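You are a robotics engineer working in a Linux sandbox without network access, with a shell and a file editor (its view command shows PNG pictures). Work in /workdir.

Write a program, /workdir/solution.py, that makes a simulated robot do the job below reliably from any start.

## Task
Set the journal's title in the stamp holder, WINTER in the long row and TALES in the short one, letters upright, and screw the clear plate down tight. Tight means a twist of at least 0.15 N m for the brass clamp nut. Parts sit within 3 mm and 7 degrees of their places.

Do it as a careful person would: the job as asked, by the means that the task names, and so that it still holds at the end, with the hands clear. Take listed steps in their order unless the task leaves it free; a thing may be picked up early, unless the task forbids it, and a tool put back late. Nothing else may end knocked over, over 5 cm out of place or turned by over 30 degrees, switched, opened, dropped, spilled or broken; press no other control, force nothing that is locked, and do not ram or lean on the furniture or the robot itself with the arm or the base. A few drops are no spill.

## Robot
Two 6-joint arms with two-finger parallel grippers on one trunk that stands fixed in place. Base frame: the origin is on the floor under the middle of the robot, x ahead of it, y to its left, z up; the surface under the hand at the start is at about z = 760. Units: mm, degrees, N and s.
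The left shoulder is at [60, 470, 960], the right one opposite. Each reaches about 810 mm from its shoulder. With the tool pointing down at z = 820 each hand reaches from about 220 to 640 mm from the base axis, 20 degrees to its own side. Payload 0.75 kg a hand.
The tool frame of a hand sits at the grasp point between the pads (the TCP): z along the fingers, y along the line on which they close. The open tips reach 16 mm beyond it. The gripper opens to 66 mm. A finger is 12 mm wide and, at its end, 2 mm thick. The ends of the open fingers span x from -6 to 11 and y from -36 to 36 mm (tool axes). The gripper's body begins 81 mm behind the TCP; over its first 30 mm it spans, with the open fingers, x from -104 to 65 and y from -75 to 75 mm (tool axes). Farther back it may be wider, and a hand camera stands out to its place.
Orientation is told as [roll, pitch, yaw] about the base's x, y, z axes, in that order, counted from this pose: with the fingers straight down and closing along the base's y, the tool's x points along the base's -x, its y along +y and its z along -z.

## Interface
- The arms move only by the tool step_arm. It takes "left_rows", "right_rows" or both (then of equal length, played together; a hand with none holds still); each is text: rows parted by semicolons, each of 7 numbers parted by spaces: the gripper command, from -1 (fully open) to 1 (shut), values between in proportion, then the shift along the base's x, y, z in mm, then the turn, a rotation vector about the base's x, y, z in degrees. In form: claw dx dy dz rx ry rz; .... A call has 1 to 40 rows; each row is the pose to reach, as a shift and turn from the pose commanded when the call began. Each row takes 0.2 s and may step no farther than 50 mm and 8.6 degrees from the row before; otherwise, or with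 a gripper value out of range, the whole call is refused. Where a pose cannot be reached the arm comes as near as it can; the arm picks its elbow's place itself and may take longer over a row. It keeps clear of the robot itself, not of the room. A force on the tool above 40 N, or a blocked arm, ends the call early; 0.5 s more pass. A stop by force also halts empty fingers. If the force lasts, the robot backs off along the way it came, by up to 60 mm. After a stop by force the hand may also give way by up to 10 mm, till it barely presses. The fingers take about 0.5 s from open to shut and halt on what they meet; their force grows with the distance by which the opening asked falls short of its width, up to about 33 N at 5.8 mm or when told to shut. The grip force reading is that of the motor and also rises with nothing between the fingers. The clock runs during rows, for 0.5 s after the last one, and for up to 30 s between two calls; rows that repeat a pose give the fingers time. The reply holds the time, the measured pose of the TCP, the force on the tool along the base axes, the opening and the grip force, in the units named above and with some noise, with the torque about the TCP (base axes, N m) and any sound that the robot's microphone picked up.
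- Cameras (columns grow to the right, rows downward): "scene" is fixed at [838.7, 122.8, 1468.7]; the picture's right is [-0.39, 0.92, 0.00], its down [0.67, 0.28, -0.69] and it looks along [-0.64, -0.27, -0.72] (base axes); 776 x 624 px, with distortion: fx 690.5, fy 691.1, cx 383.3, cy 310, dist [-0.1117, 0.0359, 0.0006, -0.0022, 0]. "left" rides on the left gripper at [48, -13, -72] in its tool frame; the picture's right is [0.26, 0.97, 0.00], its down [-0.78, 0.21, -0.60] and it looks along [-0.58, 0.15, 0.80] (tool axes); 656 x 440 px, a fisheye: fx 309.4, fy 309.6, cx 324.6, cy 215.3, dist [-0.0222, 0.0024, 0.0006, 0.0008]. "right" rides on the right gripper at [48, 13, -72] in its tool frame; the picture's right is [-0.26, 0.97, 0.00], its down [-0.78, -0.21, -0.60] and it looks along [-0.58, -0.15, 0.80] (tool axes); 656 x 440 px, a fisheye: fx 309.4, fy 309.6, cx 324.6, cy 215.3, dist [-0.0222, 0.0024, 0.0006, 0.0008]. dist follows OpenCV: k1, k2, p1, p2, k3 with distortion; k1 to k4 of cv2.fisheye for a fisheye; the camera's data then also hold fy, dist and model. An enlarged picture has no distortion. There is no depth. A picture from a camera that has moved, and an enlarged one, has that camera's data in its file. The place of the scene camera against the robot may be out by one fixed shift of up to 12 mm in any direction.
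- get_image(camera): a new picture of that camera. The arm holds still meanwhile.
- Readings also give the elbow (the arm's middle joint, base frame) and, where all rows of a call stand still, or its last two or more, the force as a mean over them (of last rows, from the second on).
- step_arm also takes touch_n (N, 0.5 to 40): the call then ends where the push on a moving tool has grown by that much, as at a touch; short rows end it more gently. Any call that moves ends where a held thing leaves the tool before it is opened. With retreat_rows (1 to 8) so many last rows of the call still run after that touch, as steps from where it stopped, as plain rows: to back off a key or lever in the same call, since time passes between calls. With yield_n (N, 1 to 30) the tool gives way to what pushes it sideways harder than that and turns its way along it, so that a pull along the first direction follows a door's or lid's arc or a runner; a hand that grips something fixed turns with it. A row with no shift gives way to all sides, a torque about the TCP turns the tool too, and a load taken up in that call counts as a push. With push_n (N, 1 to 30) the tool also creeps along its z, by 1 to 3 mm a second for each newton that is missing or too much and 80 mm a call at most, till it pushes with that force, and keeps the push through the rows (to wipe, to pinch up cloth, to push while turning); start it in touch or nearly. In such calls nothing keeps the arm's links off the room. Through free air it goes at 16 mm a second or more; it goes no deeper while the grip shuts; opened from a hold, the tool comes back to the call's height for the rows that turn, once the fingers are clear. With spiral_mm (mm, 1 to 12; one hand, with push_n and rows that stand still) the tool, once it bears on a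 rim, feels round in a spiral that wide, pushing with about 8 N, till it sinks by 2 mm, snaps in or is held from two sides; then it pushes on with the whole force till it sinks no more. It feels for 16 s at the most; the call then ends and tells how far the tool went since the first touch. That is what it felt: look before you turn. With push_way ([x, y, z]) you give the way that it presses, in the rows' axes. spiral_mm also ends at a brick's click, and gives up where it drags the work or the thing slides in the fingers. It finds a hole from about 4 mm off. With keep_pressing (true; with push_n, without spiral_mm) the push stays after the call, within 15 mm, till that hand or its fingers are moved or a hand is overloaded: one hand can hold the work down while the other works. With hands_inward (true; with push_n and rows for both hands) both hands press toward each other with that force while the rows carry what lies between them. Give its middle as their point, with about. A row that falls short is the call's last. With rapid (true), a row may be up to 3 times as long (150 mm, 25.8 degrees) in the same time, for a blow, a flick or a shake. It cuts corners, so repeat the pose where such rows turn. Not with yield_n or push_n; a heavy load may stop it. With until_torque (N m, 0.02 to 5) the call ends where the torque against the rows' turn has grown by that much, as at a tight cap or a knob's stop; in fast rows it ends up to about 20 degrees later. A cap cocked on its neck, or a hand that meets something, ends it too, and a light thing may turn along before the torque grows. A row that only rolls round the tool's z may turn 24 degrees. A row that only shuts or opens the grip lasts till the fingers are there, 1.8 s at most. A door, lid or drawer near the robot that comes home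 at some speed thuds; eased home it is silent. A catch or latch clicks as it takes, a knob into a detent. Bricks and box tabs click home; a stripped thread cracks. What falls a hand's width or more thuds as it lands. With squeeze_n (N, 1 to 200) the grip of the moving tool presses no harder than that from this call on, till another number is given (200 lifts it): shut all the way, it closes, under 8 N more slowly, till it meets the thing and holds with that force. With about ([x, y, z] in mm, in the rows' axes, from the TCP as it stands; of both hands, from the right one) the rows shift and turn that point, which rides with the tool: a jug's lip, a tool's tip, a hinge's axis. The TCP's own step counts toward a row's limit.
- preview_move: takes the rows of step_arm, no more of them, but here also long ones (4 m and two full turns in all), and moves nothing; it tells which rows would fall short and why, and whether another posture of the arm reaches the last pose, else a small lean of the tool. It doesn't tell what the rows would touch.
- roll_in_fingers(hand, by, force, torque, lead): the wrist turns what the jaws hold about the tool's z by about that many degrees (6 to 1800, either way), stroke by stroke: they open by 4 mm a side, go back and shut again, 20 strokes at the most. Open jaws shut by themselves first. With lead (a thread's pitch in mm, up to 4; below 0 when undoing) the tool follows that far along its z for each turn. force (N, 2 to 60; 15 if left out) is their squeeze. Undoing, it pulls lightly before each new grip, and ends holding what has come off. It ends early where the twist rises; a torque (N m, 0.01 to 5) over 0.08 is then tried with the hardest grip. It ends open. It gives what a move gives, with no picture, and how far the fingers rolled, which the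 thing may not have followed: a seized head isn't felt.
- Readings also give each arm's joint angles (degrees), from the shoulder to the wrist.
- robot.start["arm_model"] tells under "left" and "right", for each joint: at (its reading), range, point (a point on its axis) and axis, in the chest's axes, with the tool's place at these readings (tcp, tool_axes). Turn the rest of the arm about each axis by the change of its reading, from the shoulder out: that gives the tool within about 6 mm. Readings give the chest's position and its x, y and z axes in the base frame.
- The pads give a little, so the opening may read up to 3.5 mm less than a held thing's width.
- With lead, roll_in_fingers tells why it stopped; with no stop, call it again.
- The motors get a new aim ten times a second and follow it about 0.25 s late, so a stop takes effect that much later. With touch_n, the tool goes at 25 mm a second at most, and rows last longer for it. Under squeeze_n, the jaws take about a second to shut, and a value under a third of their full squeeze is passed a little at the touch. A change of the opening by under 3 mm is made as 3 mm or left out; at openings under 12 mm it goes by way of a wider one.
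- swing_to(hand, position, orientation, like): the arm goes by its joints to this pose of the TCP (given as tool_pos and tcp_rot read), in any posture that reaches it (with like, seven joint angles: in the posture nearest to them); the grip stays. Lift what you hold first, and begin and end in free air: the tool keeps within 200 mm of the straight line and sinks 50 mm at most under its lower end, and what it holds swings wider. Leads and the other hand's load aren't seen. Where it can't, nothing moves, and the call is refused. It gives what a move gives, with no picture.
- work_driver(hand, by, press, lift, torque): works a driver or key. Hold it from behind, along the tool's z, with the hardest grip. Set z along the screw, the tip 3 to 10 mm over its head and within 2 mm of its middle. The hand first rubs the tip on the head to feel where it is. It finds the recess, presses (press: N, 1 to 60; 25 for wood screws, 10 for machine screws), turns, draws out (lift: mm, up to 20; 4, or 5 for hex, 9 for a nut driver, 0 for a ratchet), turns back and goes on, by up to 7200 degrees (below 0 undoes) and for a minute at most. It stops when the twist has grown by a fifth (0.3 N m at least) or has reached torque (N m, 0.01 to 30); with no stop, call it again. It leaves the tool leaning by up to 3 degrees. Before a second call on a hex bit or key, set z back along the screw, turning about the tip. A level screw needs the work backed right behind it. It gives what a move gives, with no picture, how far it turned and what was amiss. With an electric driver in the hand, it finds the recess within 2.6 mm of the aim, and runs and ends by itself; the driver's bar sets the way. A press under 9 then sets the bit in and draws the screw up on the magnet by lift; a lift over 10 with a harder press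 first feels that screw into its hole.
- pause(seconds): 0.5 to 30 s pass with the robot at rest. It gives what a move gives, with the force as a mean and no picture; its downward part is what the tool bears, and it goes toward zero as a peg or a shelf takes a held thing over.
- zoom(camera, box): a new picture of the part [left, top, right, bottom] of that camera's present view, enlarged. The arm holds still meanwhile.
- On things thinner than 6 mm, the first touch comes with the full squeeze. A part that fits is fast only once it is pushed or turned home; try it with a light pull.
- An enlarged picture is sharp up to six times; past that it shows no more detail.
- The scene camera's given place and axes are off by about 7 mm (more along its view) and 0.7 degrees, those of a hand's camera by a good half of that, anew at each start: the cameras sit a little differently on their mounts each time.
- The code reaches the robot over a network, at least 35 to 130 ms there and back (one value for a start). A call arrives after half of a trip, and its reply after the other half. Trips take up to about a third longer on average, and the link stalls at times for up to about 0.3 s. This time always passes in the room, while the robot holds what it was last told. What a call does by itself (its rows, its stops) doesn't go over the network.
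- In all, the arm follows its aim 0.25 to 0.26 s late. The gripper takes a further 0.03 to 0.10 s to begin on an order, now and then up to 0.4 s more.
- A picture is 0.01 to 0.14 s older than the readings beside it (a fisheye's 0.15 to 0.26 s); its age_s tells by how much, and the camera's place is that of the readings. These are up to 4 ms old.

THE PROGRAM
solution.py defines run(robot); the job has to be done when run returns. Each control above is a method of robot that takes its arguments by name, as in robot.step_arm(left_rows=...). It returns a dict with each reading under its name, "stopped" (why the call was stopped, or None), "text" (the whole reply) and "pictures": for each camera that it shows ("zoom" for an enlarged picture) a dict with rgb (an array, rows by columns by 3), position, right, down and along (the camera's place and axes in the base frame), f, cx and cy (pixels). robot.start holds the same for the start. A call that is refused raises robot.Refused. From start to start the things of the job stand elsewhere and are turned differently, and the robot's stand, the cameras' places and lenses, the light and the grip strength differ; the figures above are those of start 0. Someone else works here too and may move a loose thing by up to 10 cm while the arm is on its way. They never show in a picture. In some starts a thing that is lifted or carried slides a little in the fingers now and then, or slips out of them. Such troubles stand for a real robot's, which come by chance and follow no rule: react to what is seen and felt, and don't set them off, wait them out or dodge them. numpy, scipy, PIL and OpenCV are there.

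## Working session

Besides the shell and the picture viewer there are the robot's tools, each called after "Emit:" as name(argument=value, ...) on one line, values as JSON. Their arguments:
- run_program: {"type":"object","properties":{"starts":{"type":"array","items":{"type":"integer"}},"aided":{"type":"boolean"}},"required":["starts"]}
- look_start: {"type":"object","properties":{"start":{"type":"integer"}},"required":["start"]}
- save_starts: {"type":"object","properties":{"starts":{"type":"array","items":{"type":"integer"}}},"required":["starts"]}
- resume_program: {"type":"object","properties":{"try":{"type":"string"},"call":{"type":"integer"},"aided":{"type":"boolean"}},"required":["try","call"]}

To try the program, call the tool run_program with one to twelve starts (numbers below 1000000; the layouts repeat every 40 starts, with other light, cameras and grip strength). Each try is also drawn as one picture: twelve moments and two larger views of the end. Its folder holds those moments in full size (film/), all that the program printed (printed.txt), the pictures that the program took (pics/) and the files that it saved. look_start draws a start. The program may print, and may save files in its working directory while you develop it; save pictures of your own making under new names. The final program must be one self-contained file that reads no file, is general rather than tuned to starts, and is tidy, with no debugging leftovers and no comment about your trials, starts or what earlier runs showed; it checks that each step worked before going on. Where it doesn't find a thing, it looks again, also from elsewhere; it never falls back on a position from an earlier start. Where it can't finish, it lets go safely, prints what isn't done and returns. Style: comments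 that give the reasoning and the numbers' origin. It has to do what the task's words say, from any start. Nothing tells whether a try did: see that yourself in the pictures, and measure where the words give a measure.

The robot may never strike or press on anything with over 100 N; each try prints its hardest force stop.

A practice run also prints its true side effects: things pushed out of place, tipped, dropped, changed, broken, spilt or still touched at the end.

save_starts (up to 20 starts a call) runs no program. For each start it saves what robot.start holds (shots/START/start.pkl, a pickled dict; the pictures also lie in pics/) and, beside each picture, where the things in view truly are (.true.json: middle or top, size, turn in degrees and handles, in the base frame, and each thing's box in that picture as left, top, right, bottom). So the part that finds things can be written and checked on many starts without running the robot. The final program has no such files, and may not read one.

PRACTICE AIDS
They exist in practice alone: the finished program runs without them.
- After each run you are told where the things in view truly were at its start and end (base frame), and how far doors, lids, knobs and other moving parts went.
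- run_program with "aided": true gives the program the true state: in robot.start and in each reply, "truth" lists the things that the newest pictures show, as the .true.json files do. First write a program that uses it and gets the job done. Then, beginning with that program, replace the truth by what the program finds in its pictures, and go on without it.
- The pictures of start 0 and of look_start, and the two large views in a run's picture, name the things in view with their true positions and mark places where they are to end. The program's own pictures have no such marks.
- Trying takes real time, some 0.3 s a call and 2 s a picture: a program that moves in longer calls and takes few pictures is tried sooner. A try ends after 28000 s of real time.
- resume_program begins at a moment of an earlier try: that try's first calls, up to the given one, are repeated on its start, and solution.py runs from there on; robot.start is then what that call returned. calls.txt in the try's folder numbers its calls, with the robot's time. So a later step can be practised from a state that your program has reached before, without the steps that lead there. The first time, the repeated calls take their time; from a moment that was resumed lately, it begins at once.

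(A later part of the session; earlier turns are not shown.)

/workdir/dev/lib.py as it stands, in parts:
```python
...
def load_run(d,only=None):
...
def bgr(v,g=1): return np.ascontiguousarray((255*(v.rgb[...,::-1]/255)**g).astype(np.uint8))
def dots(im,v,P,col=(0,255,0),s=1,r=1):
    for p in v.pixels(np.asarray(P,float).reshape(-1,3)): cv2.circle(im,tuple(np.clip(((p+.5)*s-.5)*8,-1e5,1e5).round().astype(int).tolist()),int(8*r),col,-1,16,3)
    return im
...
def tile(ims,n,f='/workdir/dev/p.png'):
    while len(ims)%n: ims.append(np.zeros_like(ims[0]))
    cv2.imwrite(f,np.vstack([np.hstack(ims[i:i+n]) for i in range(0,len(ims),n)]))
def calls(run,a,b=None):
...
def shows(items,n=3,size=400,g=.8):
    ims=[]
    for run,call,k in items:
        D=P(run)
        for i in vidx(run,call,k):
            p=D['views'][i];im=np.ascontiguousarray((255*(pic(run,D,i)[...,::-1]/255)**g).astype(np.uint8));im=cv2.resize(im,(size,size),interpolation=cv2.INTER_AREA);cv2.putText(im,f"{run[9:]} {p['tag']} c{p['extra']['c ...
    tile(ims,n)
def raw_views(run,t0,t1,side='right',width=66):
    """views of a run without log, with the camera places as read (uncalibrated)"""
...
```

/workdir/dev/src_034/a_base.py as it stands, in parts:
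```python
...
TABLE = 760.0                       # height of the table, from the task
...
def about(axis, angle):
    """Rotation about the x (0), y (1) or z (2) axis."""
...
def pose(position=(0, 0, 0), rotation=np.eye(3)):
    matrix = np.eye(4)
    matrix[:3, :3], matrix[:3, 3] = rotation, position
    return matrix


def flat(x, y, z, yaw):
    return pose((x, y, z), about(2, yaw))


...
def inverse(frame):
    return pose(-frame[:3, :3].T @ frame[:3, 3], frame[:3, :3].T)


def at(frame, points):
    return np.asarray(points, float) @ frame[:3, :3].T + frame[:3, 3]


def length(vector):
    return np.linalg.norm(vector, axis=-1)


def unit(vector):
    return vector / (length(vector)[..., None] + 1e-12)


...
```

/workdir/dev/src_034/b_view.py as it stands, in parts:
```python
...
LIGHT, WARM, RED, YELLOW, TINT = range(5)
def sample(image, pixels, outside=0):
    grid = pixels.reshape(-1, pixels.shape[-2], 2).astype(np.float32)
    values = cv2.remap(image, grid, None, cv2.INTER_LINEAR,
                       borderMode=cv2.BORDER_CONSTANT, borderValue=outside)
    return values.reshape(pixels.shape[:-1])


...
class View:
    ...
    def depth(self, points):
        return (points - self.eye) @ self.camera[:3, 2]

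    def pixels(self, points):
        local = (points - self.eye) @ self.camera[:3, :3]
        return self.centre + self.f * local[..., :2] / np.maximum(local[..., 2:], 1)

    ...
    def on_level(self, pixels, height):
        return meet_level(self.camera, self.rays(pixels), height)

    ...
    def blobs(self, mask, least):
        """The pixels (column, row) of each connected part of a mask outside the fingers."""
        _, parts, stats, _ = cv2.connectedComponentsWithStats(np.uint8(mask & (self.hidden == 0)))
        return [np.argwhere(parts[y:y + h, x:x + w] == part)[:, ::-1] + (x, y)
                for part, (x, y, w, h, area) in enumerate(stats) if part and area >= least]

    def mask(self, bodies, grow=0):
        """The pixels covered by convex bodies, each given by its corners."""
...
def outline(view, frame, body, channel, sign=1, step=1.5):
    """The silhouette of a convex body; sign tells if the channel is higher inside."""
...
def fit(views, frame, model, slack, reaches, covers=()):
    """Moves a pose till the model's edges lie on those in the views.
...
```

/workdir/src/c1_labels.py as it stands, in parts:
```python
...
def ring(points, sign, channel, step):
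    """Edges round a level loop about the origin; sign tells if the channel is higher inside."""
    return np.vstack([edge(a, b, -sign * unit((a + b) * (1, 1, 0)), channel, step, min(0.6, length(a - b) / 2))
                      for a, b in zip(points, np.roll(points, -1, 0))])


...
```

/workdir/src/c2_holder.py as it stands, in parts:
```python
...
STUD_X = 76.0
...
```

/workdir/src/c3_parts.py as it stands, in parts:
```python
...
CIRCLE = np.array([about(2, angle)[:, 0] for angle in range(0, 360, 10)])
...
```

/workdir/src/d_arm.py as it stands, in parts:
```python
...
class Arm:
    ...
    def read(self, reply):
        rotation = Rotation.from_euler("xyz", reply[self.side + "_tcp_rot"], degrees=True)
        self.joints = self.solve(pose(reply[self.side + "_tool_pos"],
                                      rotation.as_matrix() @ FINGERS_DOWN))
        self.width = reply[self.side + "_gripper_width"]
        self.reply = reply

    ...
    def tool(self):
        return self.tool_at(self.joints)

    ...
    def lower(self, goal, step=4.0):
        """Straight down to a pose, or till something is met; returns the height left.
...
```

View /workdir/dev/p.png

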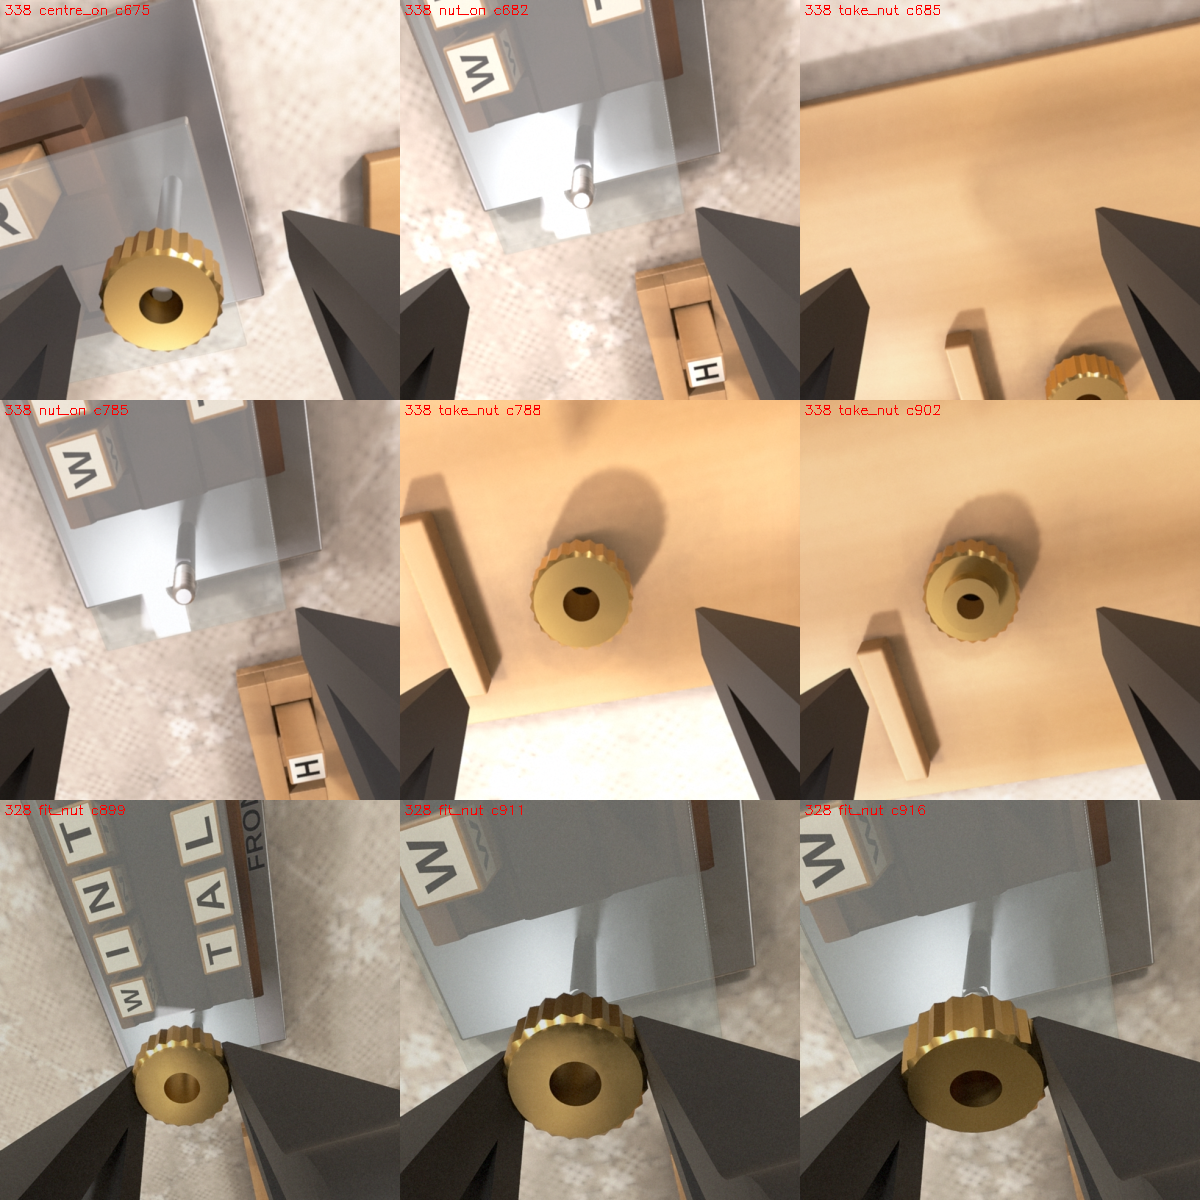

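```bash
cd /workdir/dev; cat > t.py <<'E'
from lib import *
calls('039_start328',926,934)
calls('039_start328',657,665)
calls('039_start338',793,799)
rows=[]
for d in sorted(glob.glob('/workdir/runs/03[49]_start*/log.pkl')):
    r=d.split('/')[-2];D,A,_=load_run(r,lambda i,p:False)
    for n,k,rep,t,_,w,aim,cm in D['calls']:
        if k=='step_arm' and w[:2]==['glide','lower']:
            for s in A:
                A[s].read(rep)
            s=min(A,key=lambda s:A[s].tool[2,3]);a=A[s]
            rows.append((length(a.tool[:2,3]-a.shoulder[:2]),a.tool[2,3]-aim[s][2,3],rep[s+'_ft_force'][2]))
R=np.array(rows);print(len(R))
for lo,hi in((200,300),(300,380),(380,450),(450,520),(520,700)):
    q=R[(R[:,0]>=lo)&(R[:,0]<hi)];o=[]
    for a,b in((-9,1.5),(1.5,3),(3,4.5),(4.5,6.5),(6.5,20)):
        f=q[(q[:,1]>=a)&(q[:,1]<b),2];o.append('%d: %.0f/%.0f'%(len(f),np.median(f),f.max()) if len(f) else '-')
    print(lo,hi,*o,sep=' | ')
E
python3 t.py; cat ../src/e_plan.py
```

```text
926 step 1636.2 glide/lower/withdraw l [301.  361.9 960. ] d[ 1. -0. -0.] rot0.1 w65.9 F[0.2, 0.1, -0.5] r [ 318.9 -440.9  794.8] d[-1.3 -0.9  0.3] rot0.2 w22.1 F[-2.5, 0.5, -1.6] 
927 step 1637.3 glide/lower/withdraw r [ 320.7 -441.   791.7] d[ 0.4 -1.   0.2] rot0.2 w22.1 F[-4.0, 0.6, 0.5] 
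928 step 1638.5 glide/lower/withdraw r [ 319.8 -441.   788.4] d[-0.4 -1.  -0.1] rot0.3 w22.1 F[-1.4, -1.0, 1.4] 
929 step 1639.6 glide/lower/withdraw r [ 321.5 -440.2  788. ] d[ 1.3 -0.2  2.5] rot0.4 w22.1 F[-3.6, -0.7, 12.9] 
930 step 1640.8 glide/lower/withdraw r [ 322.  -440.3  787.2] d[ 1.7 -0.3  4.7] rot0.5 w22.1 F[-9.6, -0.6, 18.5] 
931 step 1641.9 glide/lower/withdraw r [ 322.1 -440.   783. ] d[ 1.9 -0.   3.5] rot0.5 w21.8 F[-3.8, -1.2, 14.4] 
932 step 1643.1 glide/lower/withdraw r [ 322.7 -440.1  782.5] d[ 2.4 -0.1  6. ] rot0.5 w21.8 F[-9.9, -0.6, 23.9] 
933 step 1644.1 glide/lower/withdraw r [ 322.8 -440.   782.8] d[ 2.5 -0.   8.3] rot0.6 w21.8 F[-2.3, -0.2, 6.1] stopped in row 3 (right hand): the force on the tool passed its limit at 49 N (the readings are from after the stop); the commanded pose is now the measured one
934 swin 1644.9 swing/anchor/glide r [ 322.  -440.3  783.2] d[-0.8 -0.4 -1.6] rot0.3 w21.8 F[-2.5, -0.4, -3.3] 
657 step 1117.8 glide/lower/withdraw l [297.2 357.3 962.3] d[-2.8 -4.6  2.3] rot2.5 w65.9 F[-0.3, -0.3, 0.2] r [ 316.2 -438.6  792.7] d[-0.6  0.7  0.3] rot0.1 w22.9 F[-4.2, -1.0, 0.5] 
658 step 1119.0 glide/lower/withdraw r [ 316.1 -439.9  789.2] d[-0.7 -0.6 -0.2] rot0.3 w22.9 F[1.1, -0.2, -1.6] 
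659 step 1120.1 glide/lower/withdraw r [ 317.4 -439.8  787.9] d[ 0.6 -0.5  1.6] rot0.3 w22.9 F[-4.8, -1.1, 4.4] 
660 step 1121.3 glide/lower/withdraw r [ 318.7 -439.9  786. ] d[ 1.9 -0.5  2.6] rot0.6 w22.7 F[-4.9, 0.3, 15.7] 
661 step 1122.4 glide/lower/withdraw r [ 319.8 -439.8  783.5] d[ 3.1 -0.5  3.1] rot0.7 w22.7 F[-4.5, 0.0, 18.3] 
662 step 1123.6 glide/lower/withdraw r [ 320.1 -440.   782.6] d[ 3.3 -0.7  5.2] rot0.6 w22.7 F[-9.2, -1.5, 21.9] 
663 step 1124.7 glide/lower/withdraw r [ 320.5 -440.   782.4] d[ 3.8 -0.7  7.8] rot0.6 w22.7 F[-10.8, -1.8, 35.4] 
664 step 1125.6 lower/withdraw r [ 320.5 -439.8  782.9] d[ 3.7 -0.4  1. ] rot0.5 w22.7 F[1.9, -1.2, 5.3] 
665 step 1126.9 grip/let_go/withdraw r [ 320.6 -438.9  782.8] d[3.8 0.5 0.9] rot0.6 w31.9 F[3.5, 0.2, 4.8] 
793 step 1509.6 glide/lower/reach_down l [300.6 362.8 961.3] d[0.6 0.9 1.3] rot0.2 w65.6 F[-0.1, 0.9, -0.4] r [ 383.4 -482.4  790.7] d[-0.9 -0.1 -0.2] rot0.1 w32.6 F[-3.2, 0.4, -0.3] 
794 step 1511.0 grip/shut/grip_on r [ 384.2 -482.5  790.9] d[-0.  -0.2  0. ] rot0.1 w22.4 F[0.5, -0.3, 1.0] 
795 step 1513.2 glide/take/take_nut r [ 384.2 -482.1  811.1] d[-0.1  0.2 -1.7] rot0.2 w22.4 F[1.8, 0.2, -1.9] 
796 step 1515.6 glide/travel/fit_nut r [ 384.  -481.9  880.3] d[ -51.9 -291.    -3.6] rot90.0 w0.0 F[-2.2, -0.3, -1.0] stopped in row 7 (right hand): the held thing left the tool; the commanded pose is now the measured one
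797 swin 1516.4 swing/anchor/glide r [ 382.7 -481.6  880.2] d[-1.3  0.3 -2.1] rot0.4 w0.0 F[0.8, 0.2, -1.4] 
798 step 1517.8 grip/let_go/withdraw r [ 383.4 -481.7  880.4] d[-0.6  0.2 -1.9] rot0.2 w10.0 F[3.8, 0.5, -2.3] 
799 step 1520.4 glide/let_go/withdraw r [ 382.9 -482.   917.2] d[-1.1 -0.  -1. ] rot0.3 w10.0 F[2.2, -0.7, -0.8] 
5851
200 | 300 | 122: -1/1 | 3: 13/16 | 2: 16/18 | 3: 22/24 | 2: 21/35
300 | 380 | 111: -1/1 | 4: 3/4 | 1: 2/2 | 4: 8/10 | 3: 14/16
380 | 450 | 1093: -1/3 | 105: 0/5 | 24: 5/8 | 25: 7/12 | 48: 10/13
450 | 520 | 2366: -1/3 | 222: -0/6 | 65: 2/8 | 70: 4/11 | 86: 6/11
520 | 700 | 1085: -1/3 | 200: -1/3 | 78: 0/7 | 50: 1/7 | 79: 5/10
# ---------------------------------------------------------------- planning

class Obstacles:
    """Bodies taken as upright boxes that stand on the table.

    A pose that clears them can be reached from straight above.
    """

    def __init__(self, bodies):
        boxes = [cv2.minAreaRect(body[:, :2].astype(np.float32)) for body in bodies]
        self.boxes = [(flat(*middle, body[:, 2].max(), yaw), np.divide(size, 2))
                      for body, (middle, size, yaw) in zip(bodies, boxes)]

    def gaps(self, points):
        gaps = np.full(len(points), 99.0)
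        for frame, half in self.boxes:
            x, y, z = ((points - frame[:3, 3]) @ frame[:3, :3]).T
            gaps = np.minimum(gaps, np.maximum(np.maximum(abs(x) - half[0], abs(y) - half[1]), z))
        return gaps

    def clearance(self, tool, opening):
        points = at(tool, hand_points(opening))
        points = points[points[:, 2] < TABLE + STUD_TOP + 15]
        return min(self.gaps(points).min(initial=99), points[:, 2].min(initial=9999) - TABLE)


class Grasp:
    """How a hand holds a thing: the tool's pose in the thing's frame, and the width held."""

    def __init__(self, tool, width):
        self.tool, self.width, self.opening = tool, width, min(width + 9, WIDE_OPEN)


def pinches(depth, width, sides, leans, above=np.eye(3)):
    """Grasps that far under a thing's top, with the hand turned and leaning about the closing line."""
    hands = [above @ about(2, side) @ about(1, lean) @ FINGERS_DOWN for side in sides for lean in leans]
    return [Grasp(pose((0, 0, -depth), hand) @ pose(-PINCH), width) for hand in hands]


# A stamp is pinched 13 mm under its top, so the tips end 11 mm over the holder's rails.
# Only a grip on its front and back leaves room for its neighbours in the row. Leaning
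# adds reach, and at 45 degrees the same grip serves a lying and a standing stamp.
# One that lies close to something is taken near its foot, or by its ends.
SIDES, LEVEL = (0, 180, 90, 270), (75, 90, 105, -75, -90, -105)
POCKET_GRASPS = pinches(13, 14, (0, 180), (0, -15, 15, 30))
RAISING_GRASPS = pinches(13, 14, SIDES, [45])
STAMP_GRASPS = (pinches(13, 14, SIDES, (0, -15, 15, -30, 30, 60, 120, -120) + LEVEL) + RAISING_GRASPS
                + pinches(29, 14, SIDES, LEVEL)
                + pinches(21, 42, (90, 270), (0, -15, 15, -30, 30), about(1, -90)))
PLATE_DEPTH, NUT_DEPTH, FETCHING_DEPTH, STUD_DEPTH = 9.0, 9.5, 8.0, 12.0
PLATE_GRASPS = pinches(PLATE_DEPTH, 54, (0, 180), (0, 15, -15, 30, -30))
NUT_GRASP, = pinches(NUT_DEPTH, 23.5, [0], [0])
FETCHING_GRASPS = pinches(FETCHING_DEPTH, 23.5, range(0, 360, 30), (0, 15, -15, 30))
STUD_GRASPS = pinches(STUD_DEPTH, 6, range(0, 360, 30), (15, -15, 30, -30))
STROKE = 320.0                      # the last joint's sweep
TIGHT = 0.15                        # N m, from the task


def effort(arm, grasp, frame, obstacles):
    """How awkward a grasp is with the thing at that pose; infinite if it can't be done."""
    tool = frame @ grasp.tool
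    lean = arc_of(-tool[2, 2])
    if lean > 47 or not arm.reaches(tool):
        return np.inf
    room = obstacles.clearance(tool, grasp.opening)
    if room < 3:
        return np.inf
    return 0.2 * lean + 1.5 * max(0, 9 - room) + 0.5 * arm.stretch(tool) + 0.1 * grasp.width


def cheapest(options):
    """The least costly of some (cost, ...) tuples, or None if none is possible."""
    best = min(options, key=lambda option: option[0], default=(np.inf,))
    return best if best[0] < np.inf else None


class Planner:
    """Chooses the next move of one stamp, as (cost, arm, grasp, goal pose).

    Only the right arm reaches the holder, and only with the stamp upright and held by
    its front and back. Other stamps go there by way of free spots on the table.
    """

    def __init__(self, arms, obstacles, table):
        self.arms, self.obstacles, self.table = arms, obstacles, table

    def rests(self, upright):
        """Poses on free table, at the spots that are least out of reach for both arms."""
        points, room = self.table
        points = points[np.minimum(room, self.obstacles.gaps(points)) > (26 if upright else 36)]
        # Nearer than 266 mm the robot's stand is in the way of a turned hand.
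        awkward = (np.max([length(points - arm.shoulder) for arm in self.arms], 0)
                   + 3 * np.maximum(0, 266 - points[:, 0]))
        spots = []
        for point in points[np.argsort(awkward)]:
            if len(spots) < 50 and all(length(point - spot) > 30 for spot in spots):
                spots.append(point)
        return [flat(x, y, TABLE + 42, yaw) if upright else lying(x, y, TABLE + 7, yaw)
                for x, y, _ in spots for yaw in range(0, 360, 30)]

    def move(self, frame, goals, onward, grasps=STAMP_GRASPS):
        """The best move from a pose to one of some goals; onward(goal) is the cost from there."""
        later = functools.cache(lambda index: onward(goals[index]))
        starts = [(effort(arm, grasp, frame, self.obstacles), arm, grasp)
                  for arm in self.arms for grasp in grasps]
        best = (np.inf,)
        for cost, arm, grasp in sorted(starts, key=lambda start: start[0]):
            for index, goal in enumerate(goals):
                # Of equally good goals the first is taken.
                total = cost + 0.01 * index
                if total < best[0]:
                    total += effort(arm, grasp, goal, self.obstacles)
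                if total < best[0] and total + later(index) < best[0]:
                    best = total + later(index), arm, grasp, goal
        return cheapest([best])

    def last_move(self, goal):
        """A function that gives the best single move from any pose to that goal."""
        arm = self.arms[1]
        ends = [(effort(arm, grasp, goal, self.obstacles), grasp) for grasp in POCKET_GRASPS]
        return lambda frame: cheapest((cost + effort(arm, grasp, frame, self.obstacles), arm, grasp, goal)
                                      for cost, grasp in ends if cost < np.inf)

    def to_pocket(self, frame, pocket):
        return self.last_move(pocket)(frame)

    def toward_pocket(self, frame, pocket):
        last = self.last_move(pocket)
        return self.move(frame, self.rests(True), lambda rest: (last(rest) or [np.inf])[0])

    def stand_up(self, frame):
        def taking(rest):
            # Its letter is yet to be read, so either pair of sides may be the one to hold.
            return np.mean([min(30, *(effort(self.arms[1], grasp, rest @ flat(0, 0, 0, yaw), self.obstacles)
                                      for grasp in POCKET_GRASPS)) for yaw in (0, 90)])

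        def standing_up(rest):
            return min(effort(arm, grasp, rest, self.obstacles) + 5 * (arm is self.arms[0])
                       for arm in self.arms for grasp in RAISING_GRASPS)

        return self.move(frame, self.rests(True), taking) or self.move(frame, self.rests(False), standing_up)

    def fetch_nut(self, frame):
        rests = [flat(*rest[:2, 3], TABLE + NUT_THICK, yaw_of(rest)) for rest in self.rests(True)]
        return self.move(frame, rests, lambda rest: effort(self.arms[1], NUT_GRASP, rest, self.obstacles),
                         FETCHING_GRASPS)
```

```bash
cd /workdir; cat src/b_view.py; grep -n "def ink_moments" -A12 src/c1_labels.py; grep -n "def lying\b\|def lying(\|def is_lying\|def middle_of" -A5 src/c1_labels.py
```

```text
# ---------------------------------------------------------------- pictures

# Channels of a picture. The colour ones are log ratios, so that shadows and
# exposure drop out and a colour cast is a mere offset. Against the table, wood
# reads 0.5 in WARM, the stamps' rubber 0.8 in RED and brass 0.3 in YELLOW. TINT is
# RED smoothed and amplified, so that the clear plate takes 0.3 and more off it.
LIGHT, WARM, RED, YELLOW, TINT = range(5)


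def sample(image, pixels, outside=0):
    grid = pixels.reshape(-1, pixels.shape[-2], 2).astype(np.float32)
    values = cv2.remap(image, grid, None, cv2.INTER_LINEAR,
                       borderMode=cv2.BORDER_CONSTANT, borderValue=outside)
    return values.reshape(pixels.shape[:-1])


def disc(radius):
    return cv2.getStructuringElement(cv2.MORPH_ELLIPSE, (2 * int(radius) + 1,) * 2)


@functools.lru_cache(maxsize=4)
def channels_of(view):
    # The offset of 12 grey levels keeps grain in dark parts out of the ratios.
    r, g, b = cv2.split(cv2.GaussianBlur(view.rgb.astype(np.float32), (0, 0), 0.8) + 12)
    warm, red = np.log(r / b), np.log(r / g)
    # Wood is 2.2 times as WARM as it is RED, so it drops out of YELLOW.
    return (r + g + b) / 3, warm, red, warm - 2.2 * red, 4 * cv2.GaussianBlur(red, (0, 0), 2)


class View:
    """An enlarged (so undistorted) hand picture and the place of its camera."""

    channels = property(channels_of)

    def __init__(self, picture, arm):
        self.rgb, self.f = picture["rgb"], picture["f"]
        self.centre = np.array([picture["cx"], picture["cy"]])
        self.arm, self.joints, self.width = arm, arm.joints, arm.width
        self.place()

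    def place(self, tool=None):
        """Takes the camera's place from the arm's present calibration."""
        self.tool = self.arm.tool_at(self.joints) if tool is None else tool
        self.camera = self.tool @ self.arm.mount
        self.eye = self.camera[:3, 3]
        self.hidden = self.mask([at(self.tool, part) for part in finger_hulls(self.width)], 3)

    def unmasked(self):
        """The same view, for a held thing, which may lie in front of the fingers."""
        view = copy.copy(self)
        view.hidden = np.zeros_like(self.hidden)
        return view

    def depth(self, points):
        return (points - self.eye) @ self.camera[:3, 2]

    def pixels(self, points):
        local = (points - self.eye) @ self.camera[:3, :3]
        return self.centre + self.f * local[..., :2] / np.maximum(local[..., 2:], 1)

    def rays(self, pixels):
        """Lines of sight in the camera's own axes."""
        slope = (np.asarray(pixels, float) - self.centre) / self.f
        return np.concatenate([slope, np.ones_like(slope[..., :1])], -1)

    def on_level(self, pixels, height):
        return meet_level(self.camera, self.rays(pixels), height)

    def shows(self, points):
        return sample(self.hidden, self.pixels(points), 1) == 0

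    def values(self, channel, points):
        return sample(self.channels[channel], self.pixels(points))

    def blobs(self, mask, least):
        """The pixels (column, row) of each connected part of a mask outside the fingers."""
        _, parts, stats, _ = cv2.connectedComponentsWithStats(np.uint8(mask & (self.hidden == 0)))
        return [np.argwhere(parts[y:y + h, x:x + w] == part)[:, ::-1] + (x, y)
                for part, (x, y, w, h, area) in enumerate(stats) if part and area >= least]

    def mask(self, bodies, grow=0):
        """The pixels covered by convex bodies, each given by its corners."""
        mask = np.zeros(self.rgb.shape[:2], np.uint8)
        for points in bodies:
            sixteenths = np.clip(self.pixels(points) * 16, -2e5, 2e5).round().astype(np.int32)
            cv2.fillConvexPoly(mask, cv2.convexHull(sixteenths), 1, cv2.LINE_8, 4)
        return cv2.dilate(mask, disc(grow))


def meet_level(camera, rays, height):
    rays = rays @ camera[:3, :3].T
    return camera[:3, 3] + rays * (height - camera[2, 3]) / np.minimum(rays[..., 2:], -0.05)


def level_grid(middle, half, step, height):
    """Points of a level square; x runs along the columns and y along the rows."""
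    steps = np.arange(-half, half + step / 2, step)
    return np.stack(np.broadcast_arrays(middle[0] + steps, middle[1] + steps[:, None], height), -1)


# An edge model is a table of sample points on an object. Its columns: the point,
# the edge's direction, the side on which the channel is higher (zeros: either
# side), the channel.

def edge(start, end, higher, channel, step=1.5, trim=1.0):
    start, end = np.asarray(start, float), np.asarray(end, float)
    span, along = length(end - start), unit(end - start)
    count = int(max(0, span - 2 * trim) / step) + 1
    stations = np.linspace(trim, span - trim, count) if count > 1 else np.array([span / 2])
    return np.c_[start + stations[:, None] * along, np.tile(np.r_[along, higher, channel], (count, 1))]


def outline(view, frame, body, channel, sign=1, step=1.5):
    """The silhouette of a convex body; sign tells if the channel is higher inside."""
    hull = cv2.convexHull(view.pixels(at(frame, body)).astype(np.float32), returnPoints=False)[:, 0]
    eye, rows = at(inverse(frame), view.eye), []
    for a, b in zip(body[hull], body[np.roll(hull, 1)]):
        inward = unit(np.cross(a - eye, b - eye))
        inward *= np.sign(inward @ (body.mean(0) - eye))
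        rows.append(edge(a, b, sign * inward, channel, step, trim=min(1, length(a - b) / 2)))
    return np.vstack(rows)


def project_edges(view, frame, edges):
    """Pixels of the sample points, and their normals toward the higher side."""
    pixels = view.pixels(at(frame, edges[:, :3]))
    along, higher = (view.pixels(at(frame, edges[:, :3] + 0.1 * edges[:, i:i + 3])) - pixels
                     for i in (3, 6))
    normals = unit(along)[:, ::-1] * (1, -1)
    return pixels, normals * np.where(np.sum(higher * normals, 1) < 0, -1, 1)[:, None]


def find_edges(view, frame, edges, reach, hidden):
    """Looks along each normal, up to reach pixels, for the step in the channel.

    Returns the steps' pixels, the normals, weights (0 where there is no step),
    and which points are in view at all.
    """
    pixels, normals = project_edges(view, frame, edges)
    shifts = np.arange(-reach - 2, reach + 3)
    across = pixels[:, None] + normals[:, None] * shifts[:, None]
    profiles = np.zeros(across.shape[:2], np.float32)
    for channel in np.unique(edges[:, 9]).astype(int):
        rows = edges[:, 9] == channel
        beside = 1.5 * normals[rows, None, ::-1] * (1, -1)
        values = sum(sample(view.channels[channel], across[rows] + k * beside) for k in (-1, 0, 1)) / 3
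        profiles[rows] = values / (values.mean(1, keepdims=True) + 1) if channel == LIGHT else values
    slopes = profiles[:, 2:] - profiles[:, :-2]
    slopes = np.where(edges[:, 6:9].any(1)[:, None], slopes, abs(slopes))
    blind = cv2.dilate(sample(hidden, across, 1), np.ones((1, 5), np.uint8))[:, 2:-2] > 0
    before, middle, after = slopes[:, :-2], slopes[:, 1:-1], slopes[:, 2:]
    # 0.04 is about three times the grain's share in a slope.
    peaks = (middle >= before) & (middle > after) & (middle > 0.04) & ~blind
    merit = peaks * np.sqrt(abs(middle)) * np.exp(-0.7 * (shifts[2:-2] / reach) ** 2)
    best = np.arange(len(edges)), merit.argmax(1)
    a, b, c = before[best], middle[best], after[best]
    shift = best[1] - reach + peaks[best] * 0.5 * (a - c) / np.minimum(a - 2 * b + c, -1e-6)
    seen = ~blind[:, reach] & (view.depth(at(frame, edges[:, :3])) > 15)
    return pixels + normals * shift[:, None], normals, seen * peaks[best] * np.clip(b / 0.16, 0, 1), seen


def fit(views, frame, model, slack, reaches, covers=()):
    """Moves a pose till the model's edges lie on those in the views.

    model(view, pose) gives the edges, slack how far each of the three shifts and
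    three turns (object axes) may be expected to go, reaches the search ranges in
    mm, one per round, and covers any bodies that hide part of the object.
    Returns the pose, the share of edge points that fit, and their number.
    """
    start, stiffness = frame, 1 / np.square(slack)
    hiddens = [view.hidden | view.mask(covers, 2) for view in views]
    for reach in reaches:
        sightings = []
        for view, hidden in zip(views, hiddens):
            edges = model(view, frame)
            pixels = max(2, round(reach * view.f / length(frame[:3, 3] - view.eye)))
            sightings.append((view, edges[:, :3], pixels, *find_edges(view, frame, edges, pixels, hidden)))
        for iteration in range(4):
            back = inverse(frame) @ start
            matrix, pull = np.diag(stiffness), stiffness * np.r_[back[:3, 3], turn_of(back[:3, :3])]
            fitting = visible = 0
            for view, points, pixels, targets, normals, weights, seen in sightings:
                local = at(inverse(view.camera) @ frame, points)
                misses = np.sum((targets - view.pixels(at(frame, points))) * normals, 1)
                slopes = np.c_[normals, -np.sum(normals * local[:, :2], 1) / local[:, 2]]
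                slopes = slopes * view.f / local[:, 2:] @ view.camera[:3, :3].T @ frame[:3, :3]
                slopes = np.c_[slopes, np.radians(np.cross(points, slopes))]
                trust = 0.5 * weights / (1 + (misses / max(0.7, pixels / (2 + iteration))) ** 2) ** 2
                matrix, pull = matrix + slopes.T * trust @ slopes, pull + slopes.T @ (trust * misses)
                fitting, visible = fitting + np.sum((weights > 0) & (abs(misses) < 1.6)), visible + seen.sum()
            change = np.linalg.solve(matrix, pull)
            frame = frame @ pose(change[:3], turn(change[3:]))
    return frame, fitting / max(visible, 1), fitting


def plan_view(views, middle, half, step, height):
    """The views merged into one picture from above, of things at that height.

    Returns its grid of points, its LIGHT, WARM and RED (0 on the table),
    and where anything was seen. The steepest view of a spot counts most.
    """
    grid = level_grid(middle, half, step, height)
    maps, weights = np.zeros((3, *grid.shape[:2])), np.zeros(grid.shape[:2])
    for view in views:
        weight = view.shows(grid) * (view.depth(grid) > 15) * unit(view.eye - grid)[..., 2] ** 20
        light = np.log(np.maximum(view.values(LIGHT, grid), 12) / np.percentile(view.channels[LIGHT], 80))
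        maps += weight * np.array([light] + [view.values(channel, grid) - view.arm.cast[channel]
                                             for channel in (WARM, RED)])
        weights += weight
    return grid, (maps / np.maximum(weights, 1e-12)).astype(np.float32), weights > 1e-4


def best_match(grid, maps, pattern, half, yaws, method=cv2.TM_CCOEFF_NORMED):
    """Where a pattern correlates best with maps from above, as (pose, correlation).

    pattern(x, y) gives one array per map, for points up to half from its middle.
    """
    step = grid[0, 1, 0] - grid[0, 0, 0]
    margin = round(half / step)
    patch = level_grid((0, 0), margin * step, step, 0.0)
    padded = [np.pad(values, margin) for values in maps]
    # A faint chequer gives blank parts a defined (and low) correlation.
    padded = [np.float32(values + 0.02 * (np.indices(values.shape).sum(0) % 2)) for values in padded]
    best = None, -1
    for yaw in yaws:
        x, y, _ = np.moveaxis(patch @ about(2, yaw), -1, 0)
        scores = np.mean([cv2.matchTemplate(values, np.float32(template), method)
                          for values, template in zip(padded, pattern(x, y))], 0)
        place = np.unravel_index(scores.argmax(), scores.shape)
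        if scores[place] > best[1]:
            best = flat(*grid[place], yaw), scores[place]
    return best


def within(x, y, half_x, half_y):
    return (abs(x) < half_x) & (abs(y) < half_y)
87:def ink_moments(points):
88-    """The ink's middle, and its size as a share of a typical letter's (3.2 mm rms)."""
89-    middle = points.mean(0)
90-    return middle, np.sqrt(np.mean(length(points - middle) ** 2)) / 3.2
91-
92-
93-def letter_bank():
94-    """Every letter at every sixth degree, centred and scaled by its ink."""
95-    keys, patterns, fine = [], [], level_grid((0, 0), 5, 0.1, 0.0)
96-    for letter in GLYPHS:
97-        middle, size = ink_moments(fine[printed(letter, fine) < 0.5])
98-        for yaw in range(0, 360, 6):
99-            keys.append((yaw, middle, size))
158:def lying(x, y, z, yaw):
159-    """The pose of a stamp that lies with its middle there and its top toward the yaw."""
160-    return flat(x, y, z, yaw) @ pose((21, 0, 0), about(1, 90))
161-
162-
163:def is_lying(frame):
164-    return frame[2, 2] < 0.5
165-
166-
167:def middle_of(frame):
168-    return at(frame, (0, 0, -21))
169-
170-
171-def lying_edges(view, frame):
172-    return np.vstack([outline(view, frame, np.vstack([WOOD, RUBBER]), WARM, step=1.2),
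```

```bash
cd /workdir/dev; cat > t.py <<'E'
from lib import *
ims=[]
def crop(v,p,half=22):
    c=v.pixels(np.array([p]))[0];s=v.f/length(v.eye-p)*half
    if not(s<c[0]<656-s and s<c[1]<656-s): return
    o=[]
    for im in(bgr(v),cv2.cvtColor(np.uint8(np.clip(128+250*(v.channels[YELLOW]-np.median(v.channels[YELLOW])),0,255)),8)):
        o.append(cv2.resize(cv2.getRectSubPix(im,(int(2*s),int(2*s)),tuple(map(float,c))),(160,160),interpolation=cv2.INTER_CUBIC))
    ims.append(np.vstack(o));return 1
D,A,V=load_run('039_start338',lambda i,p:800<p['extra']['call']<1010)
n=0
for v in V:
    if n<8: n+=crop(v,np.array([351,-487,775.])) or 0
V=raw_views('037_start298',1351,1800)
n=0
for v in V:
    if n<8 and v.eye[1]<0: n+=crop(v,np.array([441,-182,828.]),30) or 0
tile(ims,8)
E
python3 t.py
```

```text
(no output)
```

View /workdir/dev/p.png

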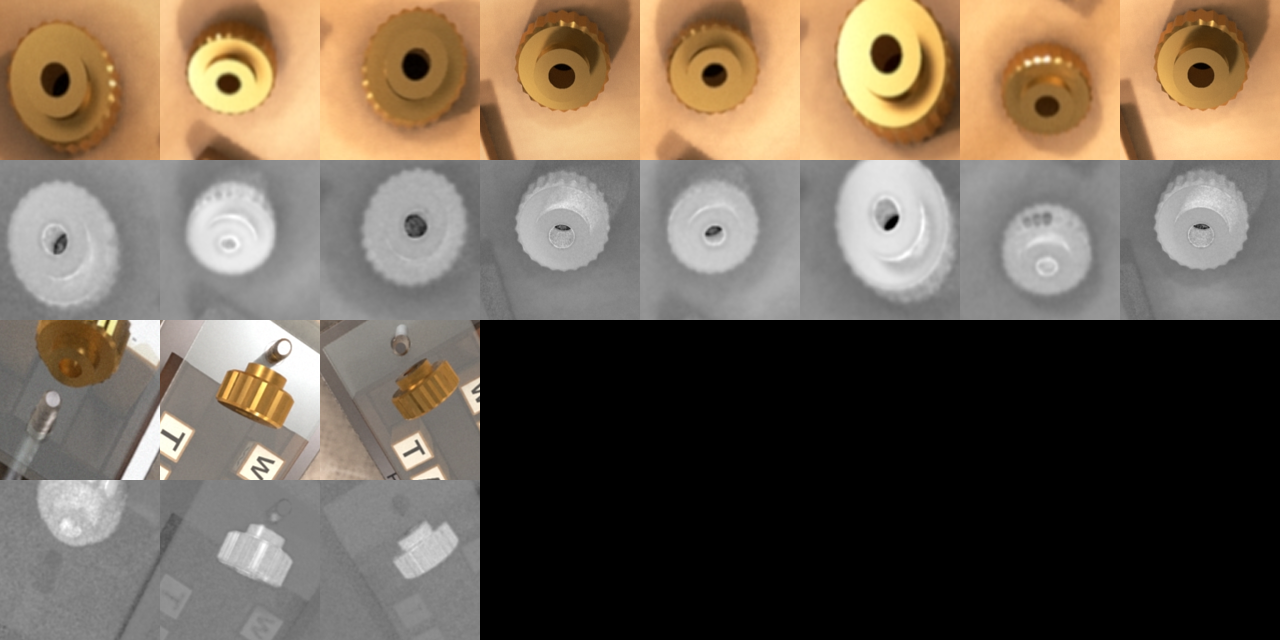

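```bash
cd /workdir/dev; grep -n "def ring" -A6 ../src/c1_labels.py
cat > t_n4.py <<'E'
from lib import *
def cyl(r,a,b): return np.vstack([r*CIRCLE+(0,0,z) for z in(a,b)])
def model(R,a,b,r,hb):
    HEAD,HUB=cyl(R,-a,-b),cyl(r,-b,-14)
    def f(view,frame):
        o=[]
        for part,other in((HEAD,HUB),(HUB,HEAD)):
            e=outline(view,frame,part,YELLOW,step=2);o.append(e[sample(view.mask([at(frame,other)],3),view.pixels(at(frame,e[:,:3]))[None])[0]==0])
        z=unit(at(inverse(frame),view.eye))[2]
        if z>.4: o.append(ring(4.3*CIRCLE,0,LIGHT,1))
        if z<-.4: o.append(ring(hb*CIRCLE-(0,0,14),0,LIGHT,1))
        return np.vstack(o)
    return f
D,A,V=load_run('039_start338',lambda i,p:800<p['extra']['call']<1010)
p=np.array([351,-487,768.]);W=[v for v in V if v.shows(np.array([[p]]))[0,0] and v.depth(p)>0][:8]
m=model(11.8,.7,9,6,3.3)
best=max((fit([W[3]],pose(p+(dx,dy,0),about(0,180)),m,(6,6,6,.1,.1,.1),(4,2,1,.6)) for dx in(-6,-3,0,3,6) for dy in(-6,-3,0,3,6)),key=lambda r:r[2])
F=fit(W,best[0],m,(6,6,6,.1,.1,.1),(4,2,1,.6));print(F[0][:3,3],F[1:])
P0=[11.8,.7,9,6,3.3]
for i,vals in((0,(11.5,11.8,12)),(1,(0,.7,1.4)),(2,(8,8.5,9,9.5,10)),(4,(3,3.3,3.6))):
    o=[]
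    for x in vals:
        q=list(P0);q[i]=x;r=[fit([w],F[0],model(*q),(2,2,1,.1,.1,.1),(2,1,.6)) for w in W];o.append('%.1f: %.2f z%.1f'%(x,np.mean([k[1] for k in r]),np.mean([k[0][2,3] for k in r])))
    print(i,*o,sep=' | ')
ims=[]
def cr(v,f,m):
    im=cv2.resize(bgr(v),None,fx=3,fy=3,interpolation=cv2.INTER_CUBIC);dots(im,v,at(f,m(v,f)[:,:3]),s=3,r=2);c=(v.pixels(at(f,(0,0,-6)))+.5)*3;s=int(3*v.f/length(v.eye-f[:3,3])*36)
    ims.append(cv2.resize(cv2.getRectSubPix(im,(s,s),tuple(map(float,c))),(330,330),interpolation=cv2.INTER_AREA))
for w in W[1:4]: cr(w,fit([w],F[0],m,(2,2,1,.1,.1,.1),(2,1,.6))[0],m)
V=raw_views('037_start298',1351,1500)
n=0
for v in V:
    sc=v.f/(v.eye[2]-TABLE);b=cv2.GaussianBlur(v.channels[YELLOW],(0,0),.7*sc)>np.median(v.channels[YELLOW])+.2
    for px in v.blobs(b,150*sc**2):
        c=v.on_level(px,828).mean(0)
        if length(c[:2]-(441,-182))<25 and n<5:
            r=max((fit([v],flat(*c,y)@pose((6,0,0),about(1,90)),m,(6,6,6,15,3,.1),(4,2,1,.6)) for y in range(0,360,30)),key=lambda r:r[2]);print(v.call,r[0][:3,3],r[0][:3,2],r[1:]);cr(v,r[0],m);n+=1
tile(ims,4)
E
python3 t_n4.py
```

```text
37:def ring(points, sign, channel, step):
38-    """Edges round a level loop about the origin; sign tells if the channel is higher inside."""
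39-    return np.vstack([edge(a, b, -sign * unit((a + b) * (1, 1, 0)), channel, step, min(0.6, length(a - b) / 2))
40-                      for a, b in zip(points, np.roll(points, -1, 0))])
41-
42-
43-def ink_loops(letter):
[ 347.26 -485.2   768.19] (np.float64(0.7601880877742947), np.int64(485))
0 | 11.5: 0.82 z768.5 | 11.8: 0.94 z768.4 | 12.0: 0.96 z768.2
1 | 0.0: 0.93 z768.4 | 0.7: 0.94 z768.4 | 1.4: 0.94 z768.5
2 | 8.0: 0.89 z768.5 | 8.5: 0.93 z768.5 | 9.0: 0.94 z768.4 | 9.5: 0.94 z768.3 | 10.0: 0.93 z768.2
4 | 3.0: 0.88 z768.5 | 3.3: 0.94 z768.4 | 3.6: 0.76 z768.2
721 [ 440.97 -183.02  824.41] [ 0.16 -0.99  0.02] (np.float64(0.6140350877192983), np.int64(35))
740 [ 447.16 -190.1   829.28] [-0.42  0.91  0.03] (np.float64(0.4657534246575342), np.int64(34))
758 [ 454.17 -167.82  828.75] [ 0.88  0.48 -0.01] (np.float64(0.5818181818181818), np.int64(32))
767 [ 450.46 -178.34  828.49] [ 0.88 -0.48 -0.01] (np.float64(0.4222222222222222), np.int64(38))
771 [ 446.29 -183.99  824.74] [ 0.19 -0.98  0.01] (np.float64(0.8070175438596491), np.int64(46))
```

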